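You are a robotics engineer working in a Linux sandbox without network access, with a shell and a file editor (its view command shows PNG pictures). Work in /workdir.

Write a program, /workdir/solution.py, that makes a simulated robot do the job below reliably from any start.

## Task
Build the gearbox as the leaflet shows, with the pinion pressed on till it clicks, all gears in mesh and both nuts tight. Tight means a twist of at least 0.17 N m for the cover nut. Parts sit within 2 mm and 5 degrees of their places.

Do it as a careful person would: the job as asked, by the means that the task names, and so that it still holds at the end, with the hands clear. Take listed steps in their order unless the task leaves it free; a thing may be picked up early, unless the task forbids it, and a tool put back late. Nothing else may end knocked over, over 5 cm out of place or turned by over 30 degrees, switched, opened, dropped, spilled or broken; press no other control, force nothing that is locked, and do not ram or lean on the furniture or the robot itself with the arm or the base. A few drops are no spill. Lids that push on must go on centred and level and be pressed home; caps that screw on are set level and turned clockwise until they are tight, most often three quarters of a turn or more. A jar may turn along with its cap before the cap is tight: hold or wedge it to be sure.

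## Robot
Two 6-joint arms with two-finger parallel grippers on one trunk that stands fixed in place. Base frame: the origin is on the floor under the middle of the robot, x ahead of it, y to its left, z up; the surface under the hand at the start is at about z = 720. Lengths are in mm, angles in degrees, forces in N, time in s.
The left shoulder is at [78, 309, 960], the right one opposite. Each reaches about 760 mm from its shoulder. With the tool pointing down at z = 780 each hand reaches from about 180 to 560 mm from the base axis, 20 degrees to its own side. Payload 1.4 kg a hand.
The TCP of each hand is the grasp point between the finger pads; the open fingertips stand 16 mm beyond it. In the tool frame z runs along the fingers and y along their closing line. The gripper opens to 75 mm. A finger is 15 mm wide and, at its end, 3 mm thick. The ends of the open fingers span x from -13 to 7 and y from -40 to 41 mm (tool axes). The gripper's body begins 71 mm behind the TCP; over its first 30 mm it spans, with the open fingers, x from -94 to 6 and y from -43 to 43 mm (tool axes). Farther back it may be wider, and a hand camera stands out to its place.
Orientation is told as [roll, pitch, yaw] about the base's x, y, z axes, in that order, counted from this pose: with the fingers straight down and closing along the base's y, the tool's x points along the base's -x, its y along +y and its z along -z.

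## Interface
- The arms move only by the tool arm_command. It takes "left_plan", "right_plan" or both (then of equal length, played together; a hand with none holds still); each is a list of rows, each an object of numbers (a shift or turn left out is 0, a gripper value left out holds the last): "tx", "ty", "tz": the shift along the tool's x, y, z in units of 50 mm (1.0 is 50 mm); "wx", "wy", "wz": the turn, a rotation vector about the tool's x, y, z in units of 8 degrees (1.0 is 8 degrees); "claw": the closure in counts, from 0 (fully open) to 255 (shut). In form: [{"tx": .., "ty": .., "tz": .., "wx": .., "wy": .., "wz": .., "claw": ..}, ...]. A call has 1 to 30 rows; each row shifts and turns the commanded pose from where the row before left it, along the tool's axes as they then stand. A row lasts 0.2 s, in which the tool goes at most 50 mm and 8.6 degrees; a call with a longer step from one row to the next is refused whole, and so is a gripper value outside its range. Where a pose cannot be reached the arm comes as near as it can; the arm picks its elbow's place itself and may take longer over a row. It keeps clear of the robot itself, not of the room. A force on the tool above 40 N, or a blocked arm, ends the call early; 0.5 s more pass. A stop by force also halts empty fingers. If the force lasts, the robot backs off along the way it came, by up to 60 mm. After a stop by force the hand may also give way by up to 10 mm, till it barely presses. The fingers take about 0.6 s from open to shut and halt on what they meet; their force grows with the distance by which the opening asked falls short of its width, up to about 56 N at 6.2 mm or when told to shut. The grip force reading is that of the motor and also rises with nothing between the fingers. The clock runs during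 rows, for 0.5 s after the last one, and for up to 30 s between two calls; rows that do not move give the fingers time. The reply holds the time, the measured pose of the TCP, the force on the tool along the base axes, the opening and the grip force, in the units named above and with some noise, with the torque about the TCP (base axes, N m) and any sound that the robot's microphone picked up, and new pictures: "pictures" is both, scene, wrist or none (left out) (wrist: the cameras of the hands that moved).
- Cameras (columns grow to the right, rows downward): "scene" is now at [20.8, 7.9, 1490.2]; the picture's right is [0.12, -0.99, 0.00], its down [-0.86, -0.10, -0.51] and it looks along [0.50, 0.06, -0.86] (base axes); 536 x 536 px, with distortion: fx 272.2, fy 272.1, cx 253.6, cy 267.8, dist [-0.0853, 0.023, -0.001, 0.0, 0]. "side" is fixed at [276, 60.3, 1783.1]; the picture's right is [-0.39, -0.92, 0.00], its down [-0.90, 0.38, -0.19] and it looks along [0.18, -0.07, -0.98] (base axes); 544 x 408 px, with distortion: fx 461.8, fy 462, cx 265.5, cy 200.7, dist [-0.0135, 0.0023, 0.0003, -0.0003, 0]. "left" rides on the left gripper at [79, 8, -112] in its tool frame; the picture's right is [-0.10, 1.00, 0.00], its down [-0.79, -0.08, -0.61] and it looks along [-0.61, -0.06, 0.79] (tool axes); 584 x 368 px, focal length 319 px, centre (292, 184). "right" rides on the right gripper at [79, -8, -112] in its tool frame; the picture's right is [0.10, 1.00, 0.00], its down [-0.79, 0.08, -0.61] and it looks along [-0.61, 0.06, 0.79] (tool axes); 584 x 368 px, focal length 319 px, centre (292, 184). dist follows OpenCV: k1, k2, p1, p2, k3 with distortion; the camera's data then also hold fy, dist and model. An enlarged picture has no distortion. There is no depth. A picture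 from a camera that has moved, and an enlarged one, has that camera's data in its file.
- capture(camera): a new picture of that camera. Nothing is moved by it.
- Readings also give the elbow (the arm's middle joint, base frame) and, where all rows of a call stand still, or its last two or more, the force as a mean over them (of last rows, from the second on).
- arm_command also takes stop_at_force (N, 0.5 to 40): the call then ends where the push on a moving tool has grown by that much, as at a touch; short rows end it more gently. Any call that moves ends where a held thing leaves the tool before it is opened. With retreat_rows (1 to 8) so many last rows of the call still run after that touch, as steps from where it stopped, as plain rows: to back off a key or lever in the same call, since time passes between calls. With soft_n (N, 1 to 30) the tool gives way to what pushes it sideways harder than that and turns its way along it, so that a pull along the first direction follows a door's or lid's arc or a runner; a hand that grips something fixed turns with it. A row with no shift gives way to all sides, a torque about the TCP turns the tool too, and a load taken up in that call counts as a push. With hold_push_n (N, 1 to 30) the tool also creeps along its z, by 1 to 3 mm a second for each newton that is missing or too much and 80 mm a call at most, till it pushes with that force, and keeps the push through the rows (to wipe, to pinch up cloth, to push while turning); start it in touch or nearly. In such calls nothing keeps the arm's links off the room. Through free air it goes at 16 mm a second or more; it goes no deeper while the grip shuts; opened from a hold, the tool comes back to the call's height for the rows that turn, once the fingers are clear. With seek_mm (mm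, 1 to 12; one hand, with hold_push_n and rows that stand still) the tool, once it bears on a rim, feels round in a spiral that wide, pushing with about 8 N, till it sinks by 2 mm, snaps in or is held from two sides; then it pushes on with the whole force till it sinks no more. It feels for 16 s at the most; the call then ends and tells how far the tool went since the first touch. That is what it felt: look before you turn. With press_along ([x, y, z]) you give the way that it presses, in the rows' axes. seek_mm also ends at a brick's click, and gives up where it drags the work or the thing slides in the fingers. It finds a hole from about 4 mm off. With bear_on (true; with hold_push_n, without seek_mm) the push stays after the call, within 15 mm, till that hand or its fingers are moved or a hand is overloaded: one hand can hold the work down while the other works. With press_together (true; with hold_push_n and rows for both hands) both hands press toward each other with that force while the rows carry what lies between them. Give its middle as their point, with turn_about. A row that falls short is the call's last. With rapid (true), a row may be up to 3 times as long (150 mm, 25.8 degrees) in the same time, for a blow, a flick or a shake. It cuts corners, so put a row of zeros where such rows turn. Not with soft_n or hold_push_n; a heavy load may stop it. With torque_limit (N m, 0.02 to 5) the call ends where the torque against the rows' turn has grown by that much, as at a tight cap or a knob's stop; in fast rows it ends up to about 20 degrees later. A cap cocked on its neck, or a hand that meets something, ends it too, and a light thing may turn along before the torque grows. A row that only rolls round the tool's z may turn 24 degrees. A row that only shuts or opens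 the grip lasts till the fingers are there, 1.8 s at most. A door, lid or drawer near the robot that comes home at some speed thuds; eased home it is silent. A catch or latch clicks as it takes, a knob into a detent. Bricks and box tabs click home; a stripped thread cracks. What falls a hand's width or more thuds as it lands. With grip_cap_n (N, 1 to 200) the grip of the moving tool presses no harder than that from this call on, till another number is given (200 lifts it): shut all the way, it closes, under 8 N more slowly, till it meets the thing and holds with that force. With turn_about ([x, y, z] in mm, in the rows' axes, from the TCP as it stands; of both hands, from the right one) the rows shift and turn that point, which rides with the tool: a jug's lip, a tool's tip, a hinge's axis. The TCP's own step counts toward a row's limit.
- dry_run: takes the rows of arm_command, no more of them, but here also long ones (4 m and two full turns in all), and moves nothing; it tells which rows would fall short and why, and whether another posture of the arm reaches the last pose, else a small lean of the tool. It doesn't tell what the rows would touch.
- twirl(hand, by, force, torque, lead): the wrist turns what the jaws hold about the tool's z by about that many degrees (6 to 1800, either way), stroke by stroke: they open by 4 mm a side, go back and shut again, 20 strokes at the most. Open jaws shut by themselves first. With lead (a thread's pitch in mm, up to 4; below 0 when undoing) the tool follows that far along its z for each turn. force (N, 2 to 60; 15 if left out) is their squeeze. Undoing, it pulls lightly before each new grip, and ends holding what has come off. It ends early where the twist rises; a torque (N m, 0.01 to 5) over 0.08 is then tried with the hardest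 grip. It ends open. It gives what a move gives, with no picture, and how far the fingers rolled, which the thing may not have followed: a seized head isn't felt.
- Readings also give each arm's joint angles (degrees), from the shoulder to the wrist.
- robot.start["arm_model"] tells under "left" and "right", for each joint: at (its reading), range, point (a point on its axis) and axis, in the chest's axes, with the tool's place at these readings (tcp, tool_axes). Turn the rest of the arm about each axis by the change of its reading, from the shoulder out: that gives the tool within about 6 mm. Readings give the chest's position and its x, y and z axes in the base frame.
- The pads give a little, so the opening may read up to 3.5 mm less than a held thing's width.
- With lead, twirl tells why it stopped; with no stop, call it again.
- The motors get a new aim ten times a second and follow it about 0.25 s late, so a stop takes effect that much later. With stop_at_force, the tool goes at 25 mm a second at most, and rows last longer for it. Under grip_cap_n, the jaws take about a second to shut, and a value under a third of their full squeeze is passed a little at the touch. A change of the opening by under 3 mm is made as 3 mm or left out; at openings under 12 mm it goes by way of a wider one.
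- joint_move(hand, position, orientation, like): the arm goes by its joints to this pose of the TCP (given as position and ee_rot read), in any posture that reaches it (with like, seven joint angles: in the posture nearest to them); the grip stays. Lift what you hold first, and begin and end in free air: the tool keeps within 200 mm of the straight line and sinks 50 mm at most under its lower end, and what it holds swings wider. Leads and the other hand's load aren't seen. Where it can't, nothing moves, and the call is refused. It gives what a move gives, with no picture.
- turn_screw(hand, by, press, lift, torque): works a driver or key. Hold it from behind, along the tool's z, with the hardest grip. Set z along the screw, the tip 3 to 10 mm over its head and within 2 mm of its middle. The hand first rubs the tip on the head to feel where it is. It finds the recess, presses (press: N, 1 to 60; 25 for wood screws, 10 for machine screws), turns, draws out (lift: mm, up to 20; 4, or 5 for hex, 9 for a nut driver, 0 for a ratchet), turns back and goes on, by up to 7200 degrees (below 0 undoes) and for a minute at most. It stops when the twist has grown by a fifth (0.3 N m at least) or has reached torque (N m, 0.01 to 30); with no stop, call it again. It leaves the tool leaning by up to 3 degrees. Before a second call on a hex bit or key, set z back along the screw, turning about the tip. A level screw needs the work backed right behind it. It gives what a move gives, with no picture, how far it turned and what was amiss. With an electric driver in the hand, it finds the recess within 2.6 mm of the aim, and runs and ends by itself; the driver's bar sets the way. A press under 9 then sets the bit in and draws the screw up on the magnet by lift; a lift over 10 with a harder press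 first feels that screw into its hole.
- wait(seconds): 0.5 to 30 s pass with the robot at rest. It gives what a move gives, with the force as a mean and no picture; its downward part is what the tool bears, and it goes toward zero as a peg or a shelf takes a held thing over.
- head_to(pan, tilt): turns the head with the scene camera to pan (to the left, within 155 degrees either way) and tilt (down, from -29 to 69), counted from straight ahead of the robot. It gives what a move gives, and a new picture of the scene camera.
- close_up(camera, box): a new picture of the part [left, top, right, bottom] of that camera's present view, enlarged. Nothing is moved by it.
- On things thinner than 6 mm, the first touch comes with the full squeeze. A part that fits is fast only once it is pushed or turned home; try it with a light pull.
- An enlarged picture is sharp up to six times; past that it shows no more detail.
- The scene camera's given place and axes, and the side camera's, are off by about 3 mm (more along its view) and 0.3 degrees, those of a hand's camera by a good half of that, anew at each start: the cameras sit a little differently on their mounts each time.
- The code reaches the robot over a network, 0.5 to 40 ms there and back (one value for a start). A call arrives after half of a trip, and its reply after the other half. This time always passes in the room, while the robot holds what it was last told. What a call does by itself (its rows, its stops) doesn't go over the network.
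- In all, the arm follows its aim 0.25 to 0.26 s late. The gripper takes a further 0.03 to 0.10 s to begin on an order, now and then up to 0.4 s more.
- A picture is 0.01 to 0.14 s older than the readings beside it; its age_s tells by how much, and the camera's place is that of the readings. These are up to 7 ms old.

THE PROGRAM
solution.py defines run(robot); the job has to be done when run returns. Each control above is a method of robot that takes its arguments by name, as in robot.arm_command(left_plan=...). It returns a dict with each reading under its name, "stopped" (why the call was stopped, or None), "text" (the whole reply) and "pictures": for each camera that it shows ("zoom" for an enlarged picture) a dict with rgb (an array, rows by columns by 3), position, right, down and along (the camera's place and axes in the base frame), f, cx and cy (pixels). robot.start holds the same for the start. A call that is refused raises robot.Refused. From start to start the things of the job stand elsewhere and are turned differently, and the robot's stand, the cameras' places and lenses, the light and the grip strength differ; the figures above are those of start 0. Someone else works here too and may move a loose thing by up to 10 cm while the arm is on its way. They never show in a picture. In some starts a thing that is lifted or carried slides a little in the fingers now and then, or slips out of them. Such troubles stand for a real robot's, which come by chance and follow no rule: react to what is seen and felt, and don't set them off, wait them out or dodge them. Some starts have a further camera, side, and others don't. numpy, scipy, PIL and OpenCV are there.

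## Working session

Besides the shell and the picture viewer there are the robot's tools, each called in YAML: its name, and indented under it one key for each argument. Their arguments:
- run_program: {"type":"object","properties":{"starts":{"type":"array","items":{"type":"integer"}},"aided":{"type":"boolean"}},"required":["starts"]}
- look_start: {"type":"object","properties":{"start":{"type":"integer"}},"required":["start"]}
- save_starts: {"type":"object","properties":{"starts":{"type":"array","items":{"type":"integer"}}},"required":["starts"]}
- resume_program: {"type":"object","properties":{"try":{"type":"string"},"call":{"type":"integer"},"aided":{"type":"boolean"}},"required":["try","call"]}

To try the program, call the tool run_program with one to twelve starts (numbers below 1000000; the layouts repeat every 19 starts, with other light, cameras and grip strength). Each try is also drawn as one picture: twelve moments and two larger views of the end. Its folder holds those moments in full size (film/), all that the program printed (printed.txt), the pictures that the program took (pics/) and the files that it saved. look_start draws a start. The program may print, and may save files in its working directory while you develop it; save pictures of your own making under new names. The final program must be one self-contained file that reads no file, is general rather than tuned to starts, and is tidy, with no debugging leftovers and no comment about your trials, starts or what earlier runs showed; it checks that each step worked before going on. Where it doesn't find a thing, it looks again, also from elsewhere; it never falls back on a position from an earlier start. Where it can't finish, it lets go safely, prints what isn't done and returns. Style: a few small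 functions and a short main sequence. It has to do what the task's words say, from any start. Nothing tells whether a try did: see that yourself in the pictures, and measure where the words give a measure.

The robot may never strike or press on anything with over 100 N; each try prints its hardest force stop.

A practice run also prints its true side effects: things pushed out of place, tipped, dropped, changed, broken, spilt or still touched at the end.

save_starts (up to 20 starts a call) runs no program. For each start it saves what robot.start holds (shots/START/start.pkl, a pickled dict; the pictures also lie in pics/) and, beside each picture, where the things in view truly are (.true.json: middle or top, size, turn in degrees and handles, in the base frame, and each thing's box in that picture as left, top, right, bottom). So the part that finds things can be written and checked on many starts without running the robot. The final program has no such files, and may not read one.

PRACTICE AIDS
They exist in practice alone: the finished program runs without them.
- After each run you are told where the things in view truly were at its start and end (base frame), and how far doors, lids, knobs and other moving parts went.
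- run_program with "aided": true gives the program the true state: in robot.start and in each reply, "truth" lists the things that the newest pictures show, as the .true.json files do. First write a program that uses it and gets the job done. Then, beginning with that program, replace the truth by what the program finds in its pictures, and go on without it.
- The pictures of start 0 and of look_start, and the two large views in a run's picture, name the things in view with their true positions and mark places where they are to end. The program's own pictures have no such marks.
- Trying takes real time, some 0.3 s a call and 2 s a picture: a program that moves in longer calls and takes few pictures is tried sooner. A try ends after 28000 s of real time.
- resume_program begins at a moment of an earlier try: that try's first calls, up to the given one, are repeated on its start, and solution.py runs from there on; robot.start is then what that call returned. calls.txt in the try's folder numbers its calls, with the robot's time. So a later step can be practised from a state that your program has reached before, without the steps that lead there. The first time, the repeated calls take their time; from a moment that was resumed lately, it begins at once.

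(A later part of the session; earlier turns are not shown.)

```bash
cd /workdir/dev; cat src/c_arm.py src/d_bench.py
```

```text
# ---------------------------------------------------------------- the arms

JOINTS = [0, 1, 3, 4, 5, 6]
FRICTION = np.array([.28, .55, .42, .38, .48, .36])     # how far a sliding joint trails its command
BACKLASH = np.array([.13, 0, 0, 0, .07, 0])             # how far a link trails its motor
STIFFNESS = np.array([80, 80, 80, 10, 10, 10.])         # N m per radian
JERK = .08                                              # how far off a small step of a joint ends
CARRY = 112                                             # nothing crosses the bench lower than this
FINGERS_DOWN = frame([0, 0, 0], np.diag([-1., 1, -1]))
WRIST = frame([0, 0, -200])
TIP = np.array([2, 0, 15.])                             # between the fingertips, in the tool frame

# A finger in the tool frame with y counted from its pad: the outline that the hand camera sees, and its bulk.
FINGER_RIM = np.array([[7, 15.9, -35], [7, 6.9, -13.5], [7, 2.26, 12.5], [7, 0, 13.15], [-4, 0, 14.7], [-16.9, 0, .2], [-35, 1.35, -19]])
FINGER = np.array([[x, y, z] for z in np.arange(-58, 16, 4.6)
                   for y in (0, np.interp(z, [-58, -35, -13.5, 16], [27, 16, 7.5, 3]))
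                   for x in np.arange(7, np.interp(z, [-58, -50, -36, 0, 16], [-96, -75, -52, -19, -6]), -4)])
PALM = np.array([[x, y, z] for x in np.linspace(-94, 10, 9) for y in np.linspace(-50, 50, 11) for z in (-56, -75)])
CAMERA = np.array([[x, y, z] for x in (30, 50, 70, 100) for y in (-22, -8, 8, 22) for z in (-103, -120, -135)])


def both_fingers(points, opening):
    return [(points + [0, opening / 2, 0]) * [1, side, 1] for side in (1, -1)]


def claw_for(opening):
    return int(np.clip(round(255 * (1 - opening / 75)), 0, 255))


def ramp(rows):
    """The share of a move that is done after each row, gentle at both ends; at full pace it would take so many rows."""
    count = np.arange(int(rows + 3) if rows > 1.5 else int(rows + 1))
    pace = np.minimum(np.minimum(count, count[::-1]) + 1, 3)
    return np.cumsum(pace) / pace.sum()


def hand_at(point, heading, tilt):
    """Tool pose with the fingertips just over the point, closing level and leaning forward along the heading."""
    corner = 5 * np.sin(np.radians(abs(tilt))) + 1
    return upright(*point, heading) @ twist([0, 0, corner, 0, -tilt, 0]) @ FINGERS_DOWN @ frame(-TIP)


class Arm:
    """One arm: its kinematics, what is known of its errors, and motion that allows for its friction."""

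    def __init__(self, robot, side):
        self.robot, self.side = robot, side
        model = robot.start['arm_model'][side]
        chest = frame(robot.start['chest position'], np.transpose(robot.start['chest axes']))
        self.home, self.limits = np.array(model['at'])[JOINTS], np.array(model['range'])[JOINTS]
        self.axes = unit(np.array(model['axis'])[JOINTS] @ chest[:3, :3].T)
        self.points = apply(chest, np.array(model['point'])[JOINTS])
        self.tool = chest @ frame(model['tcp'], Rotation.from_matrix(np.transpose(model['tool_axes'])).as_matrix())
        self.screws = np.zeros((6, 4, 4))
        self.screws[:, :3, :3] = np.cross(np.eye(3), self.axes[:, None])
        self.screws[:, :3, 3] = np.cross(self.points, self.axes)
        self.work = np.eye(4)               # the work frame in the base frame
        self.motors = self.home
        self.lag = np.zeros(6)              # command minus motor
        self.play = np.zeros(6)             # motor minus link
        self.error = np.zeros(6)            # true joint angle minus link, as far as the camera has shown
        self.doubt = np.diag(np.repeat([2., 5], [6, 3]) ** 2)       # covariance of these errors and of a shift of the arm
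        self.free = True                    # whether the last move was through free air
        self.gone = 100                     # how far the joints have turned since the last look
        self.shut = False                   # whether the fingers squeeze
        self.load = None                    # the part in them
        self.taken_at = np.eye(4)           # the tool's pose when it was taken
        self.grasp = self.hold = None       # its pose in the tool frame, as gripped and as last seen
        self.read(robot.start)
        self.mount = inv(self.forward(self.motors)[0]) @ camera_pose(robot.start['pictures'][side])

    def forward(self, joints):
        """Tool poses in the base frame, and their change per degree of each joint."""
        angle = np.radians(joints - self.home)[..., None, None]
        links = np.eye(4) + np.sin(angle) * self.screws + (1 - np.cos(angle)) * (self.screws @ self.screws)
        for i in range(1, 6):
            links[..., i, :, :] = links[..., i - 1, :, :] @ links[..., i, :, :]
        pose = links[..., 5, :, :] @ self.tool
        axes = (links[..., :3, :3] @ self.axes[..., None])[..., 0]
        points = (links[..., :3, :3] @ self.points[..., None])[..., 0] + links[..., :3, 3]
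        return pose, np.concatenate([np.radians(np.cross(axes, pose[..., None, :3, 3] - points)), axes], -1).swapaxes(-1, -2)

    def inverse(self, poses, joints):
        """Joint angles for tool poses in the base frame, sought from the given ones, and how far they miss."""
        low, high = self.limits.T + self.error + [[3, 3, 10, 3, 3, 3], [-3] * 6]
        joints = np.broadcast_to(joints, poses.shape[:-2] + (6,)).astype(float)
        for _ in range(30):
            now, slope = self.forward(joints)
            miss = gap(now, poses)
            if np.abs(miss).max() < .002:
                break
            pull = (miss[..., None, :] @ slope)[..., 0, :]
            free = ~((joints <= low) & (pull < 0) | (joints >= high) & (pull > 0))
            slope = slope * free[..., None, :]
            step = np.linalg.solve(slope.swapaxes(-1, -2) @ slope + .01 * np.eye(6), (pull * free)[..., None])[..., 0]
            joints = np.clip(joints + step * 20 / np.maximum(np.abs(step).max(-1, keepdims=True), 20), low, high)
        return joints, norm(miss, axis=-1)

    def read(self, reply):
        """Takes the motors' angles from a reply; the tool's position refines their last digit."""
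        motors = np.array(reply[self.side + '_joint angles'])[JOINTS]
        pose, slope = self.forward(motors)
        miss = reply[self.side + '_position'] - pose[:3, 3]
        motors = motors + np.linalg.solve(slope[:3].T @ slope[:3] + 4 * np.eye(6), slope[:3].T @ miss)
        self.play = np.clip(self.play + motors - self.motors, -BACKLASH, BACKLASH)
        self.gone += norm(motors - self.motors)
        self.motors, self.opening, self.reply = motors, reply[self.side + '_grip_width'], reply

    @property
    def joints(self):
        return self.motors - self.play + self.error

    @property
    def pose(self):
        return inv(self.work) @ self.forward(self.joints)[0]

    @property
    def holding(self):
        return self.load is not None and -4.5 < self.opening - self.load.width < 2

    def headroom(self, pose):
        """How much higher than at this pose the hand and its load must be to cross the bench."""
        points = np.vstack([FINGER, self.hold[:3, 3]]) if self.load else FINGER
        return CARRY - apply(pose, points * [1, 0, 1])[:, 2].min()

    @property
    def friction(self):
        """The shoulder rubs the more, the farther the arm is stretched out."""
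        return FRICTION + [0, np.interp(self.motors[1], [5, 50], [0, .45]), 0, 0, 0, 0]

    def seen_at(self, pose):
        """Shares what the camera shows between the joints' errors and a shift of the whole arm (a Kalman step)."""
        self.doubt = self.doubt + np.diag(np.repeat([.05, .5], [6, 3]) ** 2) * (1 + self.gone / 10)
        effect = np.c_[self.forward(self.joints)[1], np.eye(6, 3)]
        gain = self.doubt @ effect.T @ inv(effect @ self.doubt @ effect.T + 1e-4 * np.eye(6))
        for _ in range(3):
            change = gain @ gap(self.forward(self.joints)[0], self.work @ pose)
            self.error, self.work = self.error + change[:6], frame(-change[6:]) @ self.work
        self.doubt, self.gone = self.doubt - gain @ effect @ self.doubt, 0

    def send(self, rows, **options):
        try:
            reply = self.robot.arm_command(**{self.side + '_plan': rows}, **options)
        except self.robot.Refused as refusal:
            raise Setback(str(refusal))
        self.read(reply)
        if reply['stopped'] or 'out of reach' in reply['text']:
            self.lag = np.zeros(6)
            raise Setback(reply['stopped'] or f'the {self.side} hand fell short')
        if self.load and not self.holding:
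            raise Setback(f'the {self.load.name} is no longer in the fingers')
        return reply

    def steps(self, path):
        """The tool's steps between joint angles, in the units of a row."""
        poses = self.forward(path)[0]
        return untwist(inv(poses[:-1]) @ poses[1:]) / [50, 50, 50, 8, 8, 8]

    def command(self, targets, claw=None, **options):
        """Plays joint commands as rows of tool steps."""
        path = np.vstack([self.motors + self.lag, targets])
        longest = 2.9 if options.get('rapid') else .97
        pieces = (norm(self.steps(path).reshape(-1, 2, 3), axis=2).max(1) / longest).astype(int) + 1
        path = np.vstack([path[:1]] + [np.linspace(a, b, n + 1)[1:] for a, b, n in zip(path, path[1:], pieces)])
        rows = [dict(zip(('tx', 'ty', 'tz', 'wx', 'wy', 'wz'), map(float, step))) for step in self.steps(path)] + [{'tx': 0}]
        if claw is not None:
            rows[0]['claw'] = claw
        for first in range(0, len(rows), 30):
            reply = self.send(rows[first:first + 30], **options)
        self.lag = targets[-1] - self.motors
        return reply

    def follow(self, path, free=True, **options):
        """Takes the links along a path of joint angles; each command leads by the friction and backlash."""
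        motors, lag, play, at = self.motors, self.lag, self.play, self.joints
        targets, way = [], np.zeros(6)
        for joints in path:
            go = np.abs(joints - at) > .02
            way = np.where(go, np.sign(joints - at), way)
            lead = np.where(go & self.free & (lag * way > self.friction), lag, way * self.friction)
            lag = np.where(go, lead, lag if self.free else np.clip(lag, -self.friction, self.friction))
            play, at = np.where(go, way * BACKLASH, play), np.where(go, joints, at)
            targets.append(at - self.error + play + lag)
        reply = self.command(targets, **options)
        self.free = free
        if free:
            slid = (way * (self.motors - motors) > .05) | (np.abs(path[-1] - path[0]) > 2)
            self.lag = np.where(slid, way * self.friction, self.lag)
        return reply

    def wind_up(self, wrench):
        """By how much the commands must lead the motors for a force (N) and a torque (N m) on the load."""
        slope = self.slope_at(self.hold[:3, 3] if self.load else TIP)
        return np.degrees(np.degrees(wrench[:3] @ slope[:3]) / 1000 + wrench[3:] @ slope[3:]) / STIFFNESS

    def lean(self, change):
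        """Shifts the joint commands while the hand is in touch with something."""
        self.free = False
        return self.command(self.motors + self.lag + np.outer(np.linspace(0, 1, int(np.abs(change).max() / .8) + 2)[1:], change))

    def touch(self, goal):
        """Goes down to the goal and on till the hand or its load rests lightly on what is there."""
        self.move(raised(goal, -3), 4, free=False)
        self.press(2)

    def press(self, push):
        """Pushes straight down (N) on what the hand touches, or eases off."""
        lag = self.wind_up([0, 0, -push, 0, 0, 0])
        lag[1:3] += np.sign(lag[1:3]) * self.friction[1:3]
        return self.lean(lag - self.lag)

    def slope_at(self, point):
        """How a point that rides on the tool shifts and turns in the work frame per degree of each joint."""
        pose, slope = self.forward(self.joints)
        slope[:3] += np.radians(np.cross(slope[3:].T, pose[:3, :3] @ point)).T
        return np.kron(np.eye(2), self.work[:3, :3].T) @ slope

    def line(self, goal, speed):
        """Joint path for a straight move of the fingertips at speed mm a row."""
        start, end = self.joints, self.inverse(self.work @ goal, self.posture(goal))[0]
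        a, b = apply(self.work @ self.pose, TIP), apply(self.work @ goal, TIP)
        turn = norm(untwist(inv(self.pose) @ goal)[3:])
        rows = max(norm(b - a) / speed, turn / 6, np.abs(end - start).max() / 8)
        share = ramp(rows)[:, None]
        guess = start + share * (end - start)
        poses = self.forward(guess)[0]
        poses[:, :3, 3] = a + share * (b - a) - poses[:, :3, :3] @ TIP
        return self.inverse(poses, guess)[0]

    def posture(self, poses):
        """Rough joint angles for tool poses in the work frame."""
        poses = self.work @ poses
        bearing, heading = bearing_of(poses[..., :3, 3] - self.points[0]), bearing_of(poses[..., :3, 1]) - 90
        way = np.sign(self.axes[0, 2])
        return np.stack(np.broadcast_arrays(way * bearing, 45, 60, 60, 90, way * wrap(bearing - heading)), -1)

    def move(self, goal, speed=35, **options):
        return self.follow(self.line(goal, speed), **options)

    def rise(self):
        """Lifts the fingertips and the load above all that stands on the bench."""
        if self.headroom(self.pose) > 10:
            self.move(raised(self.pose, self.headroom(self.pose)), 20)

    def miss(self, goal, point):
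        """What a point that rides on the tool lacks to its place at the goal, and the turn that is lacking."""
        return gap(self.pose @ frame(point), goal @ frame(point))

    def trim(self, goal, point, weight):
        """A small correction by those joints whose jerks harm the least."""
        slope = self.slope_at(point) * weight[:, None]
        miss, options = self.miss(goal, point) * weight, []
        for used in np.array(list(np.ndindex((2,) * 6))):
            step = np.linalg.lstsq(slope * used, miss, rcond=1e-4)[0]
            options.append((norm(miss - slope @ step) ** 2 + norm(slope * used * JERK) ** 2 + .02 * step @ step, step))
        return self.follow([self.joints + min(options, key=lambda option: option[0])[1]])

    def set_opening(self, width):
        aim, self.shut = self.motors + self.lag, width == 0
        self.send([{'claw': claw_for(width)}])
        self.lag = aim - self.motors


# ---------------------------------------------------------------- the bench

MAT_HEIGHT = 740
PARKS = {'left': ([230, 450, 960], 20), 'right': ([230, -450, 960], -20)}
SHELF = 215, 875        # the hand camera keeps ahead of or above the robot's own shelf (base frame)
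TRUNK = 200             # and the wrist so far from the robot's axis
TILTS = 0, 10, 18, 25, 30, 35, 40
STANDING = np.array([2, 2, 0, 0, 0, 3.])        # how a thing that rests on the board may be off
MOUNTED = np.array([.3, .3, 1.5, 0, 0, 3])      # and one that sits on its pin or in its hole


class Part(Body):
    """A loose part: its seat (y, z) on the housing, how far over the seat it meets its pin or hole,
< truncated lines 277-460 >
...ings(self, part):
        """Where something has changed since the part stood waiting, with the sights that show it; likely places first."""
        patches, found = [], []
        for before, sight in zip(part.before, self.sights):
            eye = sight.camera[:3, 3]
            for area, ray in sight.changes(before):
                points = eye + ray * ((np.arange(100, TABLE + 2, -1) - eye[2]) / ray[2])[:, None]
                clear = np.min([body.distance(points)[:, 0] for body in self.bodies if body.radius > 20], 0) > 6
                point = points[np.cumprod(clear).sum() - 1]
                emptied = norm((point - part.waited_at)[:2]) < 30
                patches.append(((emptied, -area), sight, point))
        for _, sight, point in sorted(patches, key=lambda patch: patch[0]):
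            if all(norm(point - other) > 12 for _, other in found):
                found.append((sight, point))
        return found

    def match(self, solids, pose, sights, doubt, rough=True):
        """Fits solids that may lie in any way to several sights at once."""
        model = Body('', solids, pose)
        views = [(sight, sight.marks(model, self.bodies)) for sight in sights]
        fit = fit_views(views, frame(model.middle), np.array(doubt), rough)
        return fit._replace(pose=fit.pose @ pose)

    def unrest(self, part, pose):
        """How far a part at this pose would sink into what is there, or hover over it on one side."""
        points = apply(pose, part.skin)
        gaps = np.min([points[:, 2] - TABLE] + [body.distance(points).min(1) for body in self.bodies], 0)
        sides = (points - apply(pose, part.centre))[:, :2] @ [[1, 0, -1, 0], [0, 1, 0, -1]] > -3
        return np.abs(np.where(sides, gaps[:, None], np.inf).min(0)).max()

    def best_rest(self, part, poses, sights, doubt):
        """Narrows poses down to the one that fits the sights best and in which the part could rest."""
        plain = [toothless(solid) for solid in part.solids]
        for count, share in ((8, 1), (3, .6), (1, .3), (1, .2), (1, .2)):
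            fine = share < .3
            if fine and part.solids[0].teeth:
                poses = [poses[0] @ upright(yaw=yaw) for yaw in range(0, 180, 2)]
            fits = [self.match(part.solids if fine else plain, pose, sights, share * np.array(doubt), not fine) for pose in poses]
            fits = [fit._replace(quality=fit.quality - .02 * max(self.unrest(part, fit.pose) - 2, 0)) for fit in fits]
            fits.sort(key=lambda fit: -fit.quality)
            poses = [fit.pose for fit in fits[:count]]
        return fits[0]

    def seek_fallen(self, part, point, sights):
        """Fits a part along the first sight's ray to a point in all the ways in which it may lie."""
        ray = sights[0].camera[:3, 3] - point
        plain = [toothless(solid) for solid in part.solids]
        ways = part.ways((0, 15, 30, 50) if part.radius > 15 else (0, 25, 50, 70, 90))
        fits = [self.match(plain, frame(point + 8 * unit(ray)) @ way, sights[:1], [5, 5, 0, 8, 8, 8]) for way in ways]
        fits.sort(key=lambda fit: -fit.quality)
        poses = [frame(depth * unit(ray)) @ fit.pose for fit in fits[:14] for depth in range(-16, 33, 8)]
        fit = self.best_rest(part, poses, sights, [3, 3, 3, 8, 8, 8])
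        if part.radius < 15:
            poses = [frame(point + (floor + height - point[2]) / ray[2] * ray) @ way for floor in (TABLE, 0, DECK, LID)
                     for lean, height in ((0, part.centre[2]), (90, part.radius)) for way in part.ways([lean])]
            flat = self.best_rest(part, poses, sights, [7, 7, 0, 0, 0, 8])
            fit = flat if flat.quality > fit.quality - .04 else fit
            fit = fit._replace(pose=min(fit.pose, part.reversed(fit.pose), key=lean_of))
        now, then = (self.match(part.solids, fit.pose, [sight], np.zeros(6), False).quality
                     for sight in (sights[0], part.before[self.sights.index(sights[0])]))
        return fit if then < .7 * now else fit._replace(quality=0)      # edges that were there before are not the part's

    def set_up(self):
        for arm in self.arms:
            self.calibrate(arm)
            self.park(arm)
        self.find_board()
        for arm in self.arms:
            arm.work = self.work
        self.survey()
        for name in ('axle', 'pillar', 'nut'):
            alike = [part for part in self.parts if part.name == name]
            poses = sorted((part.pose for part in alike), key=lambda pose: np.inf if pose is None else -pose[1, 3])
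            for part, pose in zip(alike, poses):
                part.pose = pose

    def calibrate(self, arm):
        """Finds from the open fingers how the camera sits on the hand."""
        sight = Sight(self.robot.start['pictures'][arm.side], arm.mount)
        left, right = both_fingers(FINGER_RIM, 75)
        marks = strokes(np.r_[left[:-1], right[1:]], np.r_[left[1:], right[:-1]], -LIGHT, STEP, 2)
        fit = sight.fit(marks, np.eye(4), np.array([2, 2, 2, .15, .15, .15]), True)
        arm.mount = inv(fit.pose) @ arm.mount
        return fit

    def hand_sight(self, arm, picture):
        hand = [apply(arm.pose, points) for points in both_fingers(FINGER, arm.opening + 1) + [PALM * [1, 1.5, 1]]]
        return Sight(picture, arm.pose @ arm.mount, hand)

    def look(self, arm):
        """Takes a picture with the hand camera and learns from it where the hand truly is."""
        picture = self.robot.capture(camera=arm.side)['pictures'][arm.side]
        best, start = Fit(None, .3, None), arm.pose @ arm.mount
        sight = self.hand_sight(arm, picture)
        for gone, afresh in ((min(arm.gone, 60), True), (60, False), (120, True), (120, False), (200, True)):
            sight.camera = start if afresh else sight.camera
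            fit = self.align(sight, frame(apply(arm.pose, TIP)), np.repeat([1.2 + .08 * gone, .3 + .025 * gone], 3))
            if fit.quality > best.quality + .03:
                best = fit._replace(pose=sight.camera)
            if best.quality > .65:
                break
        if best.pose is None:
            raise Setback('the hand camera cannot make out the board')
        arm.seen_at(best.pose @ inv(arm.mount))
        return self.hand_sight(arm, picture)

    def refind(self, sight, part, reach, least=.4):
        """Looks for a resting part within reach of where it was; tells whether it is there."""
        pose, others = part.pose, [body for body in self.bodies if body is not part]
        if part.askew:
            pivot = upright(*part.middle, bearing_of(pose[:3, 2]))
            fit = sight.fit(sight.marks(part, others), pivot, np.array([.7, reach / 2, .2, .3, .3, reach / 2]), True)
            fit = fit._replace(pose=fit.pose @ pose)
        else:
            doubt = MOUNTED if part.mounted else STANDING * [.1, .1, 0, 0, 0, 1] if part.racked else STANDING
            spots = lattice(pose[:3, 3], reach if doubt is STANDING else 0, 1, [yaw_of(pose)])
            fit = sight.find(part, spots, 1, others, doubt, 2 if len(spots) > 1 else 0)
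        if fit.quality > least:
            part.pose = fit.pose
        return fit.quality > least

    def height_of(self, sight, part, guess):
        """How high over its seat a part stands on its pin or in its hole."""
        part.pose = raised(part.seat, guess) @ upright(yaw=yaw_of(part.pose))
        if not self.refind(sight, part, 0, .3):
            raise Setback(f'the {part.name} is not at its place')
        return (part.pose - part.seat)[2, 3]

    def check_hold(self, sight, arm, fresh=False):
        """Measures how the part sits in the fingers: about as it was gripped, unless it has slid far since."""
        part, pose = arm.load, arm.pose
        arm.hold = arm.grasp
        pivot = upright(*apply(pose, TIP), yaw_of(pose @ FINGERS_DOWN))
        marks = sight.marks(part, self.bodies)
        fit = sight.fit(marks, pivot, np.array([.4, .3, .2, .2, .5, 4] if fresh else [.4, .3, 2, .2, 1, 1]), True)
        slid = fit if fresh else sight.fit(marks, pivot, np.array([.4, .3, 5, .2, 6, 1]), True)
        if slid.quality > max(fit.quality + .2, .5):
            arm.hold = arm.grasp = inv(pose) @ slid.pose @ part.pose
        elif fit.quality > .3:
            arm.hold = inv(pose) @ fit.pose @ part.pose
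        return fit, slid

    def gaps(self, poses, opening, but):
        """The least gap between the hand at each pose and each solid on the bench."""
        points = np.vstack(both_fingers(FINGER, opening) + [PALM, CAMERA])
        points = points @ poses[:, :3, :3].swapaxes(1, 2) + poses[:, None, :3, 3]
        gaps = []
        for body in self.bodies:
            if body is not but:
                near = (points[..., 2] < body.pose[2, 3] + body.height + 20) & (norm(points[..., :2] - body.pose[:2, 3], axis=-1) < body.radius + 30)
                gap = np.full(near.shape + (len(body.solids),), 20, np.float32)
                gap[near] = body.distance(points[near])
                gaps.append(gap.min(1))
        return np.hstack(gaps)

    def effort(self, arm, poses, opening, part):
        """How awkward it is for the arm to stand at each pose and to rise from it."""
        cost = (np.degrees(poses[:, 2, 1]) / 15) ** 2
        for heading in part.failed:
            cost += 2 * np.exp(-(wrap(bearing_of(poses[:, :3, 1]) - 90 - heading) / 25) ** 2)
        for rise in (0, CARRY + part.grip + 15 - poses[0, 2, 3]):
            joints, miss = arm.inverse(arm.work @ raised(poses, rise), arm.posture(poses))
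            room = np.minimum(joints - arm.limits[:, 0], arm.limits[:, 1] - joints).min(1)
            cost += (np.maximum(60 - joints[:, 2], 0) / 30) ** 2 + (joints[:, 5] / 110) ** 2
            tool = arm.forward(joints - arm.error)[0]
            camera, wrist = (tool @ arm.mount)[:, :3, 3], (tool @ WRIST)[:, :3, 3]
            cost += (np.maximum(TRUNK - norm(wrist[:, :2], axis=1), 0) / 5) ** 2
            cost += (np.maximum(np.minimum(SHELF[0] - camera[:, 0], SHELF[1] - camera[:, 2]), 0) / 5) ** 2
            cost[(miss > .5) | (room < 7) | (joints[:, 2] < 20)] = np.inf
        able = np.isfinite(cost)
        if able.any():
            gaps = self.gaps(poses[able], opening, part)
            cost[able] += (np.maximum(6 - gaps, 0) ** 2).sum(1) / 5 + np.where(gaps.min(1) < .3, 100, 0)
        return cost

    def setting_effort(self, arm, part, hold):
        """The yaws at which a part that is held so can go on, and the effort of each; a nut needs room to turn on."""
        yaws = np.arange(-180, 180, 5) if part.round else [0]
        poses = np.array([part.seat @ upright(yaw=yaw) @ inv(hold) for yaw in yaws])
        cost = self.effort(arm, poses, part.width + 7, part)
        if part.name == 'nut':
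            cost = np.max([np.roll(cost, steps) for steps in range(11)], 0)
        return yaws, cost

    def plan(self, part):
        """The arm and the grip, counted from the part's stance, with which it is best taken and set down."""
        options = []
        for arm in self.arms:
            for tilt in TILTS + (-15, -30, -45) * int(part.askew):
                if part.round:
                    grips = np.array([hand_at([0, 0, part.grip], heading, tilt) for heading in range(-120, 121, 5)])
                    put = self.setting_effort(arm, part, inv(grips[0]))[1].min()
                else:
                    grips = np.array([hand_at([0, y, max(part.grip, 1 - part.pose[2, 3])], heading, tilt)
                                      for heading in (-90, 90) for y in range(-50, 51, 10)])
                    put = self.effort(arm, part.seat @ grips, part.width + 7, part) + (grips[:, 1, 3] / 40) ** 2
                tools = part.stance @ grips
                slant = ((tilt - 10) ** 2 + (lean_of(tools @ FINGERS_DOWN) - 10) ** 2) / 800
                cost = self.effort(arm, tools, part.width + 14, part) + put + slant
                options.append((cost.min(), arm, grips[np.argmin(cost)]))
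        cost, arm, grip = min(options, key=lambda option: option[0])
        if cost > 100:
            raise Setback(f'no hand can bring the {part.name} to its place')
        return arm, grip

    def plan_lying(self, part, for_seat):
        """The effort, arm and grip for a lying part, of which either end may serve as the foot."""
        options = []
        for pose in (part.pose, part.reversed(part.pose)):
            for arm in self.arms:
                for tilt in TILTS:
                    tools = part.grips_across(pose, tilt)
                    costs = sum(self.effort(arm, tools, part.width + room, part) for room in (0, 14))
                    costs += ((tilt - (30 if for_seat else 10)) / 20) ** 2
                    for tool, cost in zip(tools, costs):
                        if for_seat and cost < 100:
                            cost += self.setting_effort(arm, part, inv(tool) @ pose)[1].min()
                        options.append((cost, arm, pose, tool))
        cost, arm, part.pose, tool = min(options, key=lambda option: option[0])
        return cost, arm, inv(part.stance) @ tool

    def free_spot(self, arm):
        """Where a lying load is best laid on the mat so that it can be taken from there to its seat."""
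        part = arm.load
        level = part.levelled()
        grip = inv(level) @ part.grips_across(level, 35)[-1]
        poses = np.array([upright(*spot) @ level for spot in lattice([-100, 0, 0], [60, 180], 30, range(0, 360, 30))])
        for body in self.bodies:
            if body is not part:
                points = poses[:, None, :3, 3] + poses[:, None, :3, 2] * np.linspace(0, part.height, 4)[:, None]
                poses = poses[body.distance(points)[..., body.sizes[:, 6] > 0].min((1, 2)) > part.radius + 10]
        later = [self.effort(other, poses @ grip, part.width + 14, part) + self.setting_effort(other, part, inv(grip))[1].min()
                 for other in self.arms]
        return poses[np.argmin(self.effort(arm, raised(poses @ inv(arm.hold), 8), part.width + 7, part) + np.min(later, 0))]

    def plan_strokes(self, nut):
        """The arm that turns a nut best, its pose where a stroke begins, and the angle of a stroke."""
        options, headings = [], np.arange(150, -151, -5)
        for arm in self.arms:
            for tilt in TILTS:
                poses = np.array([nut.seat @ hand_at([0, 0, nut.grip], heading, tilt) for heading in headings])
                easy = np.r_[False, self.effort(arm, poses, nut.width + 12, nut) < 3, False]
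                for first, end in np.flatnonzero(np.diff(easy)).reshape(-1, 2):
                    angle = min(headings[first] - headings[end - 1], 200)
                    options.append((angle - 1.5 * abs(tilt - 10), arm, poses[first], angle))
        if not options:
            raise Setback('no hand can turn the nut')
        return max(options, key=lambda option: option[0])[1:]
```

```bash
cd /workdir/dev; cat src/e_steps.py src/f_main.py
```

```text
# ---------------------------------------------------------------- taking and setting down

FLEX = 1.5      # how much deeper than the truth the joints read while the hand bears on something


def travel(bench, arm, goal, opening=None):
    """Rises, crosses the bench and stops high over the goal."""
    for other in bench.arms:
        if other is not arm:
            bench.park(other)
    arm.rise()
    arm.move(raised(goal, max(arm.headroom(goal), 25)), claw=None if opening is None else claw_for(opening))


def settle(arm, goal, within):
    """Moves to the goal and corrects by the joints' readings."""
    arm.move(goal, 6)
    for _ in range(4):
        if norm(arm.miss(goal, TIP)[:3]) < within:
            break
        arm.trim(goal, TIP, np.array([1, 1, 1, .7, .7, .7]))


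def peer(bench, part, point):
    """Sights of a point from its left and from its right, by whichever hands get there best."""
    sights, views = [], np.array([(heading, tilt) for heading in range(10, 111, 10) for tilt in (0, 10, 20, 30)])
    for side in (-1, 1):
        poses = np.array([upright(*point[:2], CARRY, side * heading) @ hand_at([-50 - 2 * tilt, 0, 0], 0, tilt) for heading, tilt in views])
        costs = np.array([bench.effort(arm, poses, 75, part) + (((views - [65, 0]) / 25) ** 2).sum(1) for arm in bench.arms])
        if costs.min() < 100:
            arm = bench.arms[costs.min(1).argmin()]
            travel(bench, arm, raised(poses[costs.min(0).argmin()], -25), 75)
            sights.append(bench.look(arm))
    return sights


def search(bench, part):
    """Looks with the hand cameras for a part that may have fallen."""
    best, part.pose = Fit(part.pose, .35, None), None
    for sight, point in bench.landings(part)[:4]:
        fit = bench.seek_fallen(part, point, [sight] + peer(bench, part, point))
        best = max(best, fit, key=lambda fit: fit.quality)
        if best.quality > .5:
            break
    part.pose = best.pose
    for arm, side in zip(bench.arms, (1, -1)):
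        for y, heading in ((150, -45), (200, 10)):
            if part.pose is None:
                travel(bench, arm, hand_at([-60, side * y, 0], side * heading, 10))
                bench.seek(part, [bench.look(arm)])
    if part.pose is None:
        raise Setback(f'the {part.name} is nowhere to be seen')


def pick(bench, part, arm, grip):
    """Takes a part from where it rests."""
    travel(bench, arm, part.stance @ grip, part.width + 14)
    bench.look(arm)
    clear, places = min(part.height, 45) - part.grip + 6, []
    for height, reach in ((clear + 18, 8), (clear, 3), (0, 3), (0, 3), (0, 3)):
        if height:
            arm.move(raised(part.stance @ grip, height), 15)
        else:
            settle(arm, part.stance @ grip, 1.2)
        if bench.refind(bench.look(arm), part, reach, .3 if places else .4):
            places.append(part.pose[:3, 3].copy())
        elif height:
            raise Setback(f'the {part.name} is not where it was')
        part.pose[:3, 3] = np.median(places[:3], 0)
        if norm(arm.miss(part.stance @ grip, TIP)[:3]) < 1.8:
            break
    if part.lying:
        arm.touch(part.stance @ grip)
    arm.set_opening(0)
    sight = bench.look(arm)
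    hold = inv(arm.pose) @ part.pose
    point = apply(hold, [0, 0, part.grip])
    arm.load = part
    arm.hold = arm.grasp = upright(y=-point[1]) @ turned(hold, point, hold[:3, 2] * [1, 0, 1])      # the pads centre it
    if not arm.holding:
        raise Setback(f'the fingers missed the {part.name}')
    bench.check_hold(sight, arm, fresh=True)
    arm.grasp, arm.taken_at = arm.hold, arm.pose
    arm.move(raised(arm.pose, 25), 6)


def fetch(bench, part):
    """Takes a part so that it can go on, and returns the arm. One that lies awkwardly is first laid out on the mat."""
    if part.pose is None:
        raise Setback(f'the {part.name} has not been seen')
    if not part.lying:
        arm, grip = bench.plan(part)
    else:
        if part.middle[2] > part.radius + .5 or bench.plan_lying(part, for_seat=True)[0] > 25:
            lay_out(bench, part)
        cost, arm, grip = bench.plan_lying(part, for_seat=True)
        if cost > 100:
            raise Setback(f'no hand can stand the {part.name} up')
    pick(bench, part, arm, grip)
    return arm


def lay_out(bench, part):
    cost, arm, grip = bench.plan_lying(part, for_seat=False)
    if cost > 100:
        raise Setback(f'no hand gets at the {part.name}')
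    pick(bench, part, arm, grip)
    spot = bench.free_spot(arm)
    set_down(bench, arm, spot @ inv(arm.hold))
    part.pose = upright(*part.middle[:2]) @ part.levelled()


def seat_goal(arm, yaw, height):
    """The tool pose that holds the load upright over its seat."""
    return arm.load.seat @ upright(z=height, yaw=yaw) @ inv(arm.hold)


def offset_of(arm):
    """Where the load's foot is, counted from its seat."""
    return (inv(arm.load.seat) @ arm.pose @ arm.hold)[:3, 3]


def meshing_yaw(bench, sight, part, yaw):
    """The nearest yaw at which a gear's teeth stand over the gaps of the gear that drives it."""
    gears = [gear for gear in bench.parts if gear.solids[0].teeth]
    if part not in gears[1:]:
        return yaw
    driver, teeth = gears[gears.index(part) - 1], part.solids[0].teeth
    bench.refind(sight, driver, 1)
    return yaw + wrap(-yaw_of(driver.pose) * 12 / teeth - yaw, 360 / teeth)


def offer(bench, arm):
    """Brings the load to high over its pin or hole; returns the yaw at which it is to go on."""
    part = arm.load
    yaws, cost = bench.setting_effort(arm, part, arm.hold)
    if cost.min() > 150:
        raise Setback(f'the {part.name} cannot go on as it is held')
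    yaw = yaws[np.argmin(cost)]
    travel(bench, arm, seat_goal(arm, yaw, part.entry))
    sight = bench.look(arm)
    bench.check_hold(sight, arm)
    return meshing_yaw(bench, sight, part, yaw)


def feel(bench, arm):
    """Bears on the rim and nudges the load toward its hole; tells whether it sank in."""
    started = arm.load.entry - (1 if arm.load.name == 'nut' else 3)
    arm.press(5)
    for _ in range(8):
        offset = offset_of(arm)
        if offset[2] < started - FLEX or norm(offset[:2]) > 5:
            break
        arm.lean(arm.wind_up([*-.45 * unit(offset[:2]), 0, 0, 0, 0]))
    bench.look(arm)
    return offset_of(arm)[2] < started and norm(offset_of(arm)[:2]) < 5


def enter(bench, arm, yaw):
    """Starts the load on its pin or in its hole. The camera judges distance least well, so later tries vary it."""
    part = arm.load
    for farther in (0, 0, 2, -4, 6, -8, 4):
        arm.grasp = frame(farther * unit(TIP - arm.mount[:3, 3])) @ arm.grasp
        for _ in range(3):
            arm.move(seat_goal(arm, yaw, part.entry + 7), 8)
            bench.check_hold(bench.look(arm), arm)
            if norm(offset_of(arm) - [0, 0, part.entry + 7]) < 5:
                break
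        for _ in range(3):
            arm.move(seat_goal(arm, yaw, part.entry - 3), 3, free=False)
            if offset_of(arm)[2] < part.entry + 1:
                break
        if norm(offset_of(arm)[:2]) < 4 and feel(bench, arm):
            return
        arm.press(0)
    part.failed.append(yaw_of(arm.pose @ FINGERS_DOWN))
    raise Setback(f'the {part.name} does not find its hole')


def lower(bench, arm, yaw):
    """Slides the load down to its seat, turning it to and fro where it is held up."""
    for turn in (0, 0, 5, -5, 9, -9) if arm.load.solids[0].teeth else (0, 0, 0):
        arm.move(seat_goal(arm, yaw + turn, -2), 6, free=False)
        arm.press(5)
        bench.check_hold(bench.look(arm), arm)
        if offset_of(arm)[2] < (3 if arm.load.name == 'pinion' else 1):
            return
    if arm.load.solids[0].teeth or offset_of(arm)[2] > arm.load.entry / 2:
        raise Setback(f'the {arm.load.name} does not go down')


def press_home(arm):
    for push in (12, 16, 20, 23, 26):
        arm.load.fast = 'snap' in arm.press(push)['text']
        if arm.load.fast:
            return
    raise Setback('the pinion does not click')


def release(arm):
    part = arm.load
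    arm.press(0)
    part.pose, arm.load = arm.pose @ arm.hold, None
    arm.set_opening(part.width + 7)
    arm.move(raised(arm.pose, 25), 6)


def put_on(bench, arm):
    """Sets the load in its place and checks that it stays there."""
    part = arm.load
    yaw = offer(bench, arm)
    enter(bench, arm, yaw)
    if part.name == 'nut':
        swing(arm, part, arm.pose, -50, 5, free=False)
    else:
        lower(bench, arm, yaw)
    if part.name == 'pinion':
        press_home(arm)
    release(arm)
    bench.height_of(bench.look(arm), part, part.entry - 2 if part.name == 'nut' else 0)
    part.placed = part.seated
    if not part.placed:
        raise Setback(f'the {part.name} stands too high')


def set_down(bench, arm, goal):
    """Puts the load down off the housing."""
    travel(bench, arm, goal)
    for _ in range(2):
        bench.look(arm)
        arm.move(raised(goal, 22), 10)
    arm.touch(goal)
    release(arm)


# ---------------------------------------------------------------- the nuts

PITCH = 1
SNUG, TIGHT = .15, .25      # N m


def swing(arm, nut, pose, angle, pace, **options):
    """Turns the hand from the pose about the nut's stud, along the thread, at pace degrees a row."""
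    turns = angle * ramp(abs(angle) / pace)
    poses = np.array([nut.seat @ upright(z=PITCH * turn / 360, yaw=turn) @ inv(nut.seat) @ pose for turn in turns])
    return arm.follow(arm.inverse(arm.work @ poses, arm.posture(poses))[0], rapid=pace > 8, **options)


def meets_twist(arm, nut, angle, pace, limit):
    """Turns the gripped nut clockwise; tells whether the twist rose to the limit on the way."""
    try:
        reply = swing(arm, nut, arm.pose, -angle, pace, free=False, torque_limit=limit)
    except Setback as stop:
        if 'torque' not in str(stop):
            raise
        return True
    return reply[arm.side + '_torque'][2] > limit


def grip_nut(bench, arm, nut, start):
    """Shuts the fingers on a nut on its stud; returns how far it still has to go down."""
    height = bench.height_of(bench.look(arm), nut, (nut.pose - nut.seat)[2, 3])
    if norm(arm.miss(raised(start, height), TIP)[:3]) > 2.7:
        settle(arm, raised(start, height), 2)
    arm.set_opening(0)
    if abs(arm.opening - nut.width) > 3:
        raise Setback('the fingers missed the nut')
    return height


def tighten(bench, nut):
    """Runs a nut down stroke by stroke, and with a fresh grip turns it slowly till it is tight."""
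    arm, start, angle = bench.plan_strokes(nut)
    height, snug = nut.pose[2, 3] - nut.seat[2, 3], False
    travel(bench, arm, start, nut.width + 12)
    for lift in (15, 0):
        bench.look(arm)
        arm.move(raised(start, height + lift), 8)
    for _ in range(int(1.5 * 360 * nut.entry / PITCH / angle)):
        height = grip_nut(bench, arm, nut, start)
        if snug and height < 2:
            nut.fast = snug = meets_twist(arm, nut, 40, 2, TIGHT)
        else:
            snug = meets_twist(arm, nut, angle, 14, SNUG)
        arm.set_opening(nut.width + 12)
        if nut.fast:
            return arm.move(raised(arm.pose, 25), 6)
        back = wrap(yaw_of(start @ inv(arm.pose)) - 150) + 150
        swing(arm, nut, nut.seat @ upright(z=height - back / 180, yaw=-back) @ inv(nut.seat) @ start, back, 15)
    raise Setback('the nut does not get tight')



# ---------------------------------------------------------------- the job

def clear_hands(bench, keep):
    """Lifts the hands off the work; a part that is still held is kept or put back."""
    for arm in bench.arms:
        if arm.load and not arm.holding:
            arm.load.pose, arm.load = None, None
        if arm.shut and not arm.load:
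            arm.set_opening(max(arm.opening, bench.undone[0].width) + 7)
        arm.rise()
        if arm.load and not keep:
            set_down(bench, arm, arm.taken_at)


def recover(bench, part, keep):
    """After a setback, sees anew where everything is, unless the part is still in the hand."""
    clear_hands(bench, keep)
    if not any(arm.load for arm in bench.arms):
        part.placed, last = False, part.pose
        bench.survey()
        if part.pose is None or last is not None and not part.mounted and norm((part.pose - last)[:3, 3]) < 15:
            search(bench, part)         # the head sees it nowhere, or just where the hand has failed
        part.placed = part.seated and (part.fast or part.name == 'nut')


def build_in(bench, part):
    """Does the leaflet's step for one part, trying again after a setback."""
    for attempt in range(10):
        try:
            if attempt:
                recover(bench, part, keep=attempt % 3 > 0)
            else:
                bench.take_stock()
            if not part.placed:
                put_on(bench, next((arm for arm in bench.arms if arm.load), None) or fetch(bench, part))
            if not part.fast:
                tighten(bench, part)
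            return
        except Setback as setback:
            print(f'Setback with the {part.name}: {setback}.')
    raise Setback(f'the {part.name} could not be built in')


def withdraw(bench):
    """Puts back what is still held and takes both hands away."""
    for _ in range(3):
        try:
            clear_hands(bench, keep=False)
            for arm in bench.arms:
                bench.park(arm)
            return
        except Setback as setback:
            print(f'Setback while withdrawing: {setback}.')


def run(robot):
    bench = Bench(robot)
    try:
        bench.set_up()
        for part in bench.parts:
            build_in(bench, part)
        print('The gearbox is built.')
    except Setback as setback:
        print(f'Stopped, as {setback}. Not done: {", ".join(part.name for part in bench.undone)}.')
    withdraw(bench)
```

```bash
cd /workdir/dev; sed -n 1,200p src/d_bench.py
```

```text
# ---------------------------------------------------------------- the bench

MAT_HEIGHT = 740
PARKS = {'left': ([230, 450, 960], 20), 'right': ([230, -450, 960], -20)}
SHELF = 215, 875        # the hand camera keeps ahead of or above the robot's own shelf (base frame)
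TRUNK = 200             # and the wrist so far from the robot's axis
TILTS = 0, 10, 18, 25, 30, 35, 40
STANDING = np.array([2, 2, 0, 0, 0, 3.])        # how a thing that rests on the board may be off
MOUNTED = np.array([.3, .3, 1.5, 0, 0, 3])      # and one that sits on its pin or in its hole


class Part(Body):
    """A loose part: its seat (y, z) on the housing, how far over the seat it meets its pin or hole,
    the height and width at which it is gripped, and how high its foot stands on the board."""

    def __init__(self, name, solids, seat, entry, grip, width, stand=0):
        super().__init__(name, solids)
        self.seat, self.entry, self.grip, self.width, self.stand = upright(0, *seat), entry, grip, width, stand
        self.skin = np.vstack([skin(solid) for solid in solids if solid.top > solid.bottom])
        self.placed = False
        self.fast = name not in ('pinion', 'nut')       # these two must first click or be tightened
        self.slack = {'axle': 6, 'pillar': 6, 'nut': entry}.get(name, 3)     # seen higher over its seat, it is not on
        self.failed = []        # headings at which a hand has tried in vain
        self.before = []        # the head's sights when it last stood waiting
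        self.waited_at = None

    @property
    def stance(self):
        """The pose, less a round part's turn about its own axis."""
        return turned(frame(self.pose[:3, 3]), self.pose[:3, 3], self.pose[:3, 2]) if self.round else self.pose

    @property
    def askew(self):
        return lean_of(self.pose) > 3

    @property
    def lying(self):
        return lean_of(self.pose) > (55 if self.height > 2 * self.radius else 70)

    def reversed(self, pose):
        return pose @ twist([*2 * self.centre, 180, 0, 0])

    def ways(self, leans):
        """Poses round the origin in which the part may have come to rest."""
        if self.round:
            ways = [upright(yaw=yaw) @ twist([0, 0, 0, lean, 0, 0]) for lean in leans for yaw in range(0, 360 if lean else 1, 20)]
        else:
            ways = [upright(yaw=yaw) @ upright(y=y) for yaw in range(0, 360, 8) for y in range(-60, 61, 15)]
        return [way @ frame(-self.centre) for way in ways]

    def levelled(self):
        """The nearest pose in which the part lies flat on the mat, with its middle over the origin."""
        return raised(turned(frame(-self.middle) @ self.pose, np.zeros(3), self.pose[:3, 2] * [1, 1, 0]), self.radius)

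    def grips_across(self, pose, tilt):
        """Tool poses for taking the part where it lies at a pose, with the hand heading for its foot."""
        points = apply(pose, np.outer([.5, .62, .74], [0, 0, self.height])) - [0, 0, self.radius - 1]
        return np.array([hand_at(point, bearing_of(-pose[:3, 2]), tilt) for point in points])

    @property
    def racked(self):
        return self.name == 'axle' and norm(self.pose[:3, 3] - RACK_HOLES, axis=1).min() < 3

    @property
    def mounted(self):
        """Whether it is on its pin or in its hole, at whatever height."""
        return self.pose is not None and norm((self.pose - self.seat)[:2, 3]) < 3 and lean_of(self.pose) < 8

    @property
    def seated(self):
        return self.mounted and (self.pose - self.seat)[2, 3] < self.slack


def parts_list():
    """The parts in the leaflet's order."""
    gears = zip(('white gear', 'yellow gear', 'red gear'), (28, 30, 32), (LIGHT, YELLOW, RED), BUSHES, BUSH_TOPS)
    return [Part('pinion', PINION, (SPINDLE, 35), 10, 2.5, 21),
            *[Part('axle', AXLE, (y, 24), top - 24, 38, 6, 3) for y, top in zip(BUSHES[:3], BUSH_TOPS)],
            *[Part(name, compound(teeth, tint), (y, top), 82 - top, 8, 21) for name, teeth, tint, y, top in gears],
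            Part('blue gear', OUTPUT, (BUSHES[3], BUSH_TOPS[3] - 16), 16, 24, 18, 2),
            *[Part('pillar', PILLAR, (y, DECK), STUD_TOP - DECK, 26, 14) for y in STUDS],
            Part('cover', COVER, (0, LID - 5), 19.6, -1, 34, 7),
            *[Part('nut', NUT, (y, LID), 8, 3, 23.4) for y in STUDS]]


class Bench:
    """The board, the housing, the parts and the arms, as last seen."""

    def __init__(self, robot):
        self.robot, self.parts = robot, parts_list()
        self.arms = [Arm(robot, side) for side in PARKS]
        self.board = Body('board', [MAT] + FIXTURES, np.eye(4), GRID)
        self.housing = Body('housing', HOUSING, np.eye(4))
        self.work, self.view = np.eye(4), robot.start['pictures']['scene']
        self.sights = []        # the latest from the head

    @property
    def bodies(self):
        for arm in self.arms:
            if arm.load:
                arm.load.pose = arm.pose @ arm.hold
        return [self.board, self.housing] + [part for part in self.parts if part.pose is not None]

    @property
    def undone(self):
        return [part for part in self.parts if not (part.placed and part.fast)]

    def park(self, arm):
        place, heading = PARKS[arm.side]
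        goal = inv(arm.work) @ hand_at(place, heading, 0)
        if norm(untwist(inv(goal) @ arm.pose)) > 30:
            arm.rise()
            arm.move(goal, 42)

    def head_sight(self, box):
        picture = self.robot.close_up(camera='scene', box=[float(v) for v in box])['pictures']['zoom']
        return Sight(picture, inv(self.work) @ camera_pose(picture))

    def align(self, sight, pivot, doubt):
        """Corrects the pose of a sight's camera by the board and the housing."""
        for rough in (True, False):
            marks = np.vstack([sight.marks(body, self.bodies) for body in (self.board, self.housing)])
            fit = sight.fit(marks, pivot, doubt, rough)
            sight.camera = inv(fit.pose) @ sight.camera
        return fit

    def find_board(self):
        """Sets the work frame from the whole view of the head camera, turning the head if the board is not in it."""
        spots = lattice([480, 0, MAT_HEIGHT], [260, 300], 10, np.arange(-180, 180, 6))
        for pan in (None, 0, 25, -25):
            if pan is not None:
                self.view = self.robot.head_to(pan=pan, tilt=55)['pictures']['scene']
            sight = self.head_sight([0, 0, *self.view['rgb'].shape[1::-1]])
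            fit = sight.find(Body('board', [HOUSING[0], MAT]), spots, 10, [], np.array([8, 8, 5, .3, .3, 3]), 4)
            if fit.quality > .3:
                self.work = fit.pose
                return fit
        raise Setback('the board is nowhere to be seen')

    def head_sights(self):
        """Two enlarged views from the head that cover the mat."""
        whole = Sight(self.view, inv(self.work) @ camera_pose(self.view))
        sights = []
        for side in (-1, 1):
            corners = whole.pixels([[x, side * y, z] for x in (-205, 125) for y in (-30, 315) for z in (0, 50)])
            sights.append(self.head_sight([*corners.min(0), *corners.max(0)]))
            self.align(sights[-1], np.eye(4), np.array([5, 5, 5, .5, .5, 1.5]))
        return sights

    def spots_for(self, part):
        """Sets of places where the part could stand, each with their pitch and how far the part may be off."""
        if part is self.undone[0]:
            yield np.array([[*part.seat[:2, 3], part.seat[2, 3] + height, 0] for height in (0, 6, 9)]), 1, MOUNTED
        if part.name == 'axle':
            places = [(np.c_[RACK_HOLES, np.zeros(3)], 1)]
        elif part.round:
            places = [(lattice([MAT.x, 0, part.stand], [MAT.half_x, MAT.half_y], 2), 2)]
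        else:
            places = [(lattice([MAT.x, 0, z], [MAT.half_x, MAT.half_y], 6, np.arange(0, 360, 4)), 6) for z in (part.stand, 0)]
        for spots, pitch in places:
            for body in self.bodies[1:]:
                spots = spots[body.distance(spots[:, :3]).min(1) > part.sizes[0, 2] - 2]
            yield spots, pitch, STANDING * pitch / 2

    def seek(self, part, sights):
        """Looks for a part all over the board."""
        best = Fit(None, .55 if part.radius < 15 else .45, None)
        large = [body for body in self.bodies[1:] if body.radius > 100]
        for spots, pitch, doubt in self.spots_for(part):
            for sight in sights:
                seen = spots[sight.shows(spots[:, :3] + [-part.sizes[0, 2], 0, part.height], large)]
                if len(seen):
                    best = max(best, sight.find(part, seen, pitch, self.bodies, doubt, 4), key=lambda fit: fit.quality)
            if best.quality > .7:
                break
        part.pose = best.pose

    def survey(self):
        """Checks from the head that each loose part is where it was, and seeks the others, large ones first."""
        for arm in self.arms:
            self.park(arm)
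        self.sights = self.head_sights()
        loose = [part for part in self.parts if not part.placed]
        for part in loose:
            if part.pose is not None and (part.askew or not any(self.refind(sight, part, 2, .5) for sight in self.sights)):
                part.pose = None
        for part in sorted(loose, key=lambda part: -part.radius):
            if part.pose is None:
                self.seek(part, self.sights)

    def take_stock(self):
        self.survey()
        for part in self.parts:
            if part.pose is not None:
                part.before, part.waited_at = self.sights, part.middle

    def landings(self, part):
        """Where something has changed since the part stood waiting, with the sights that show it; likely places first."""
        patches, found = [], []
        for before, sight in zip(part.before, self.sights):
```

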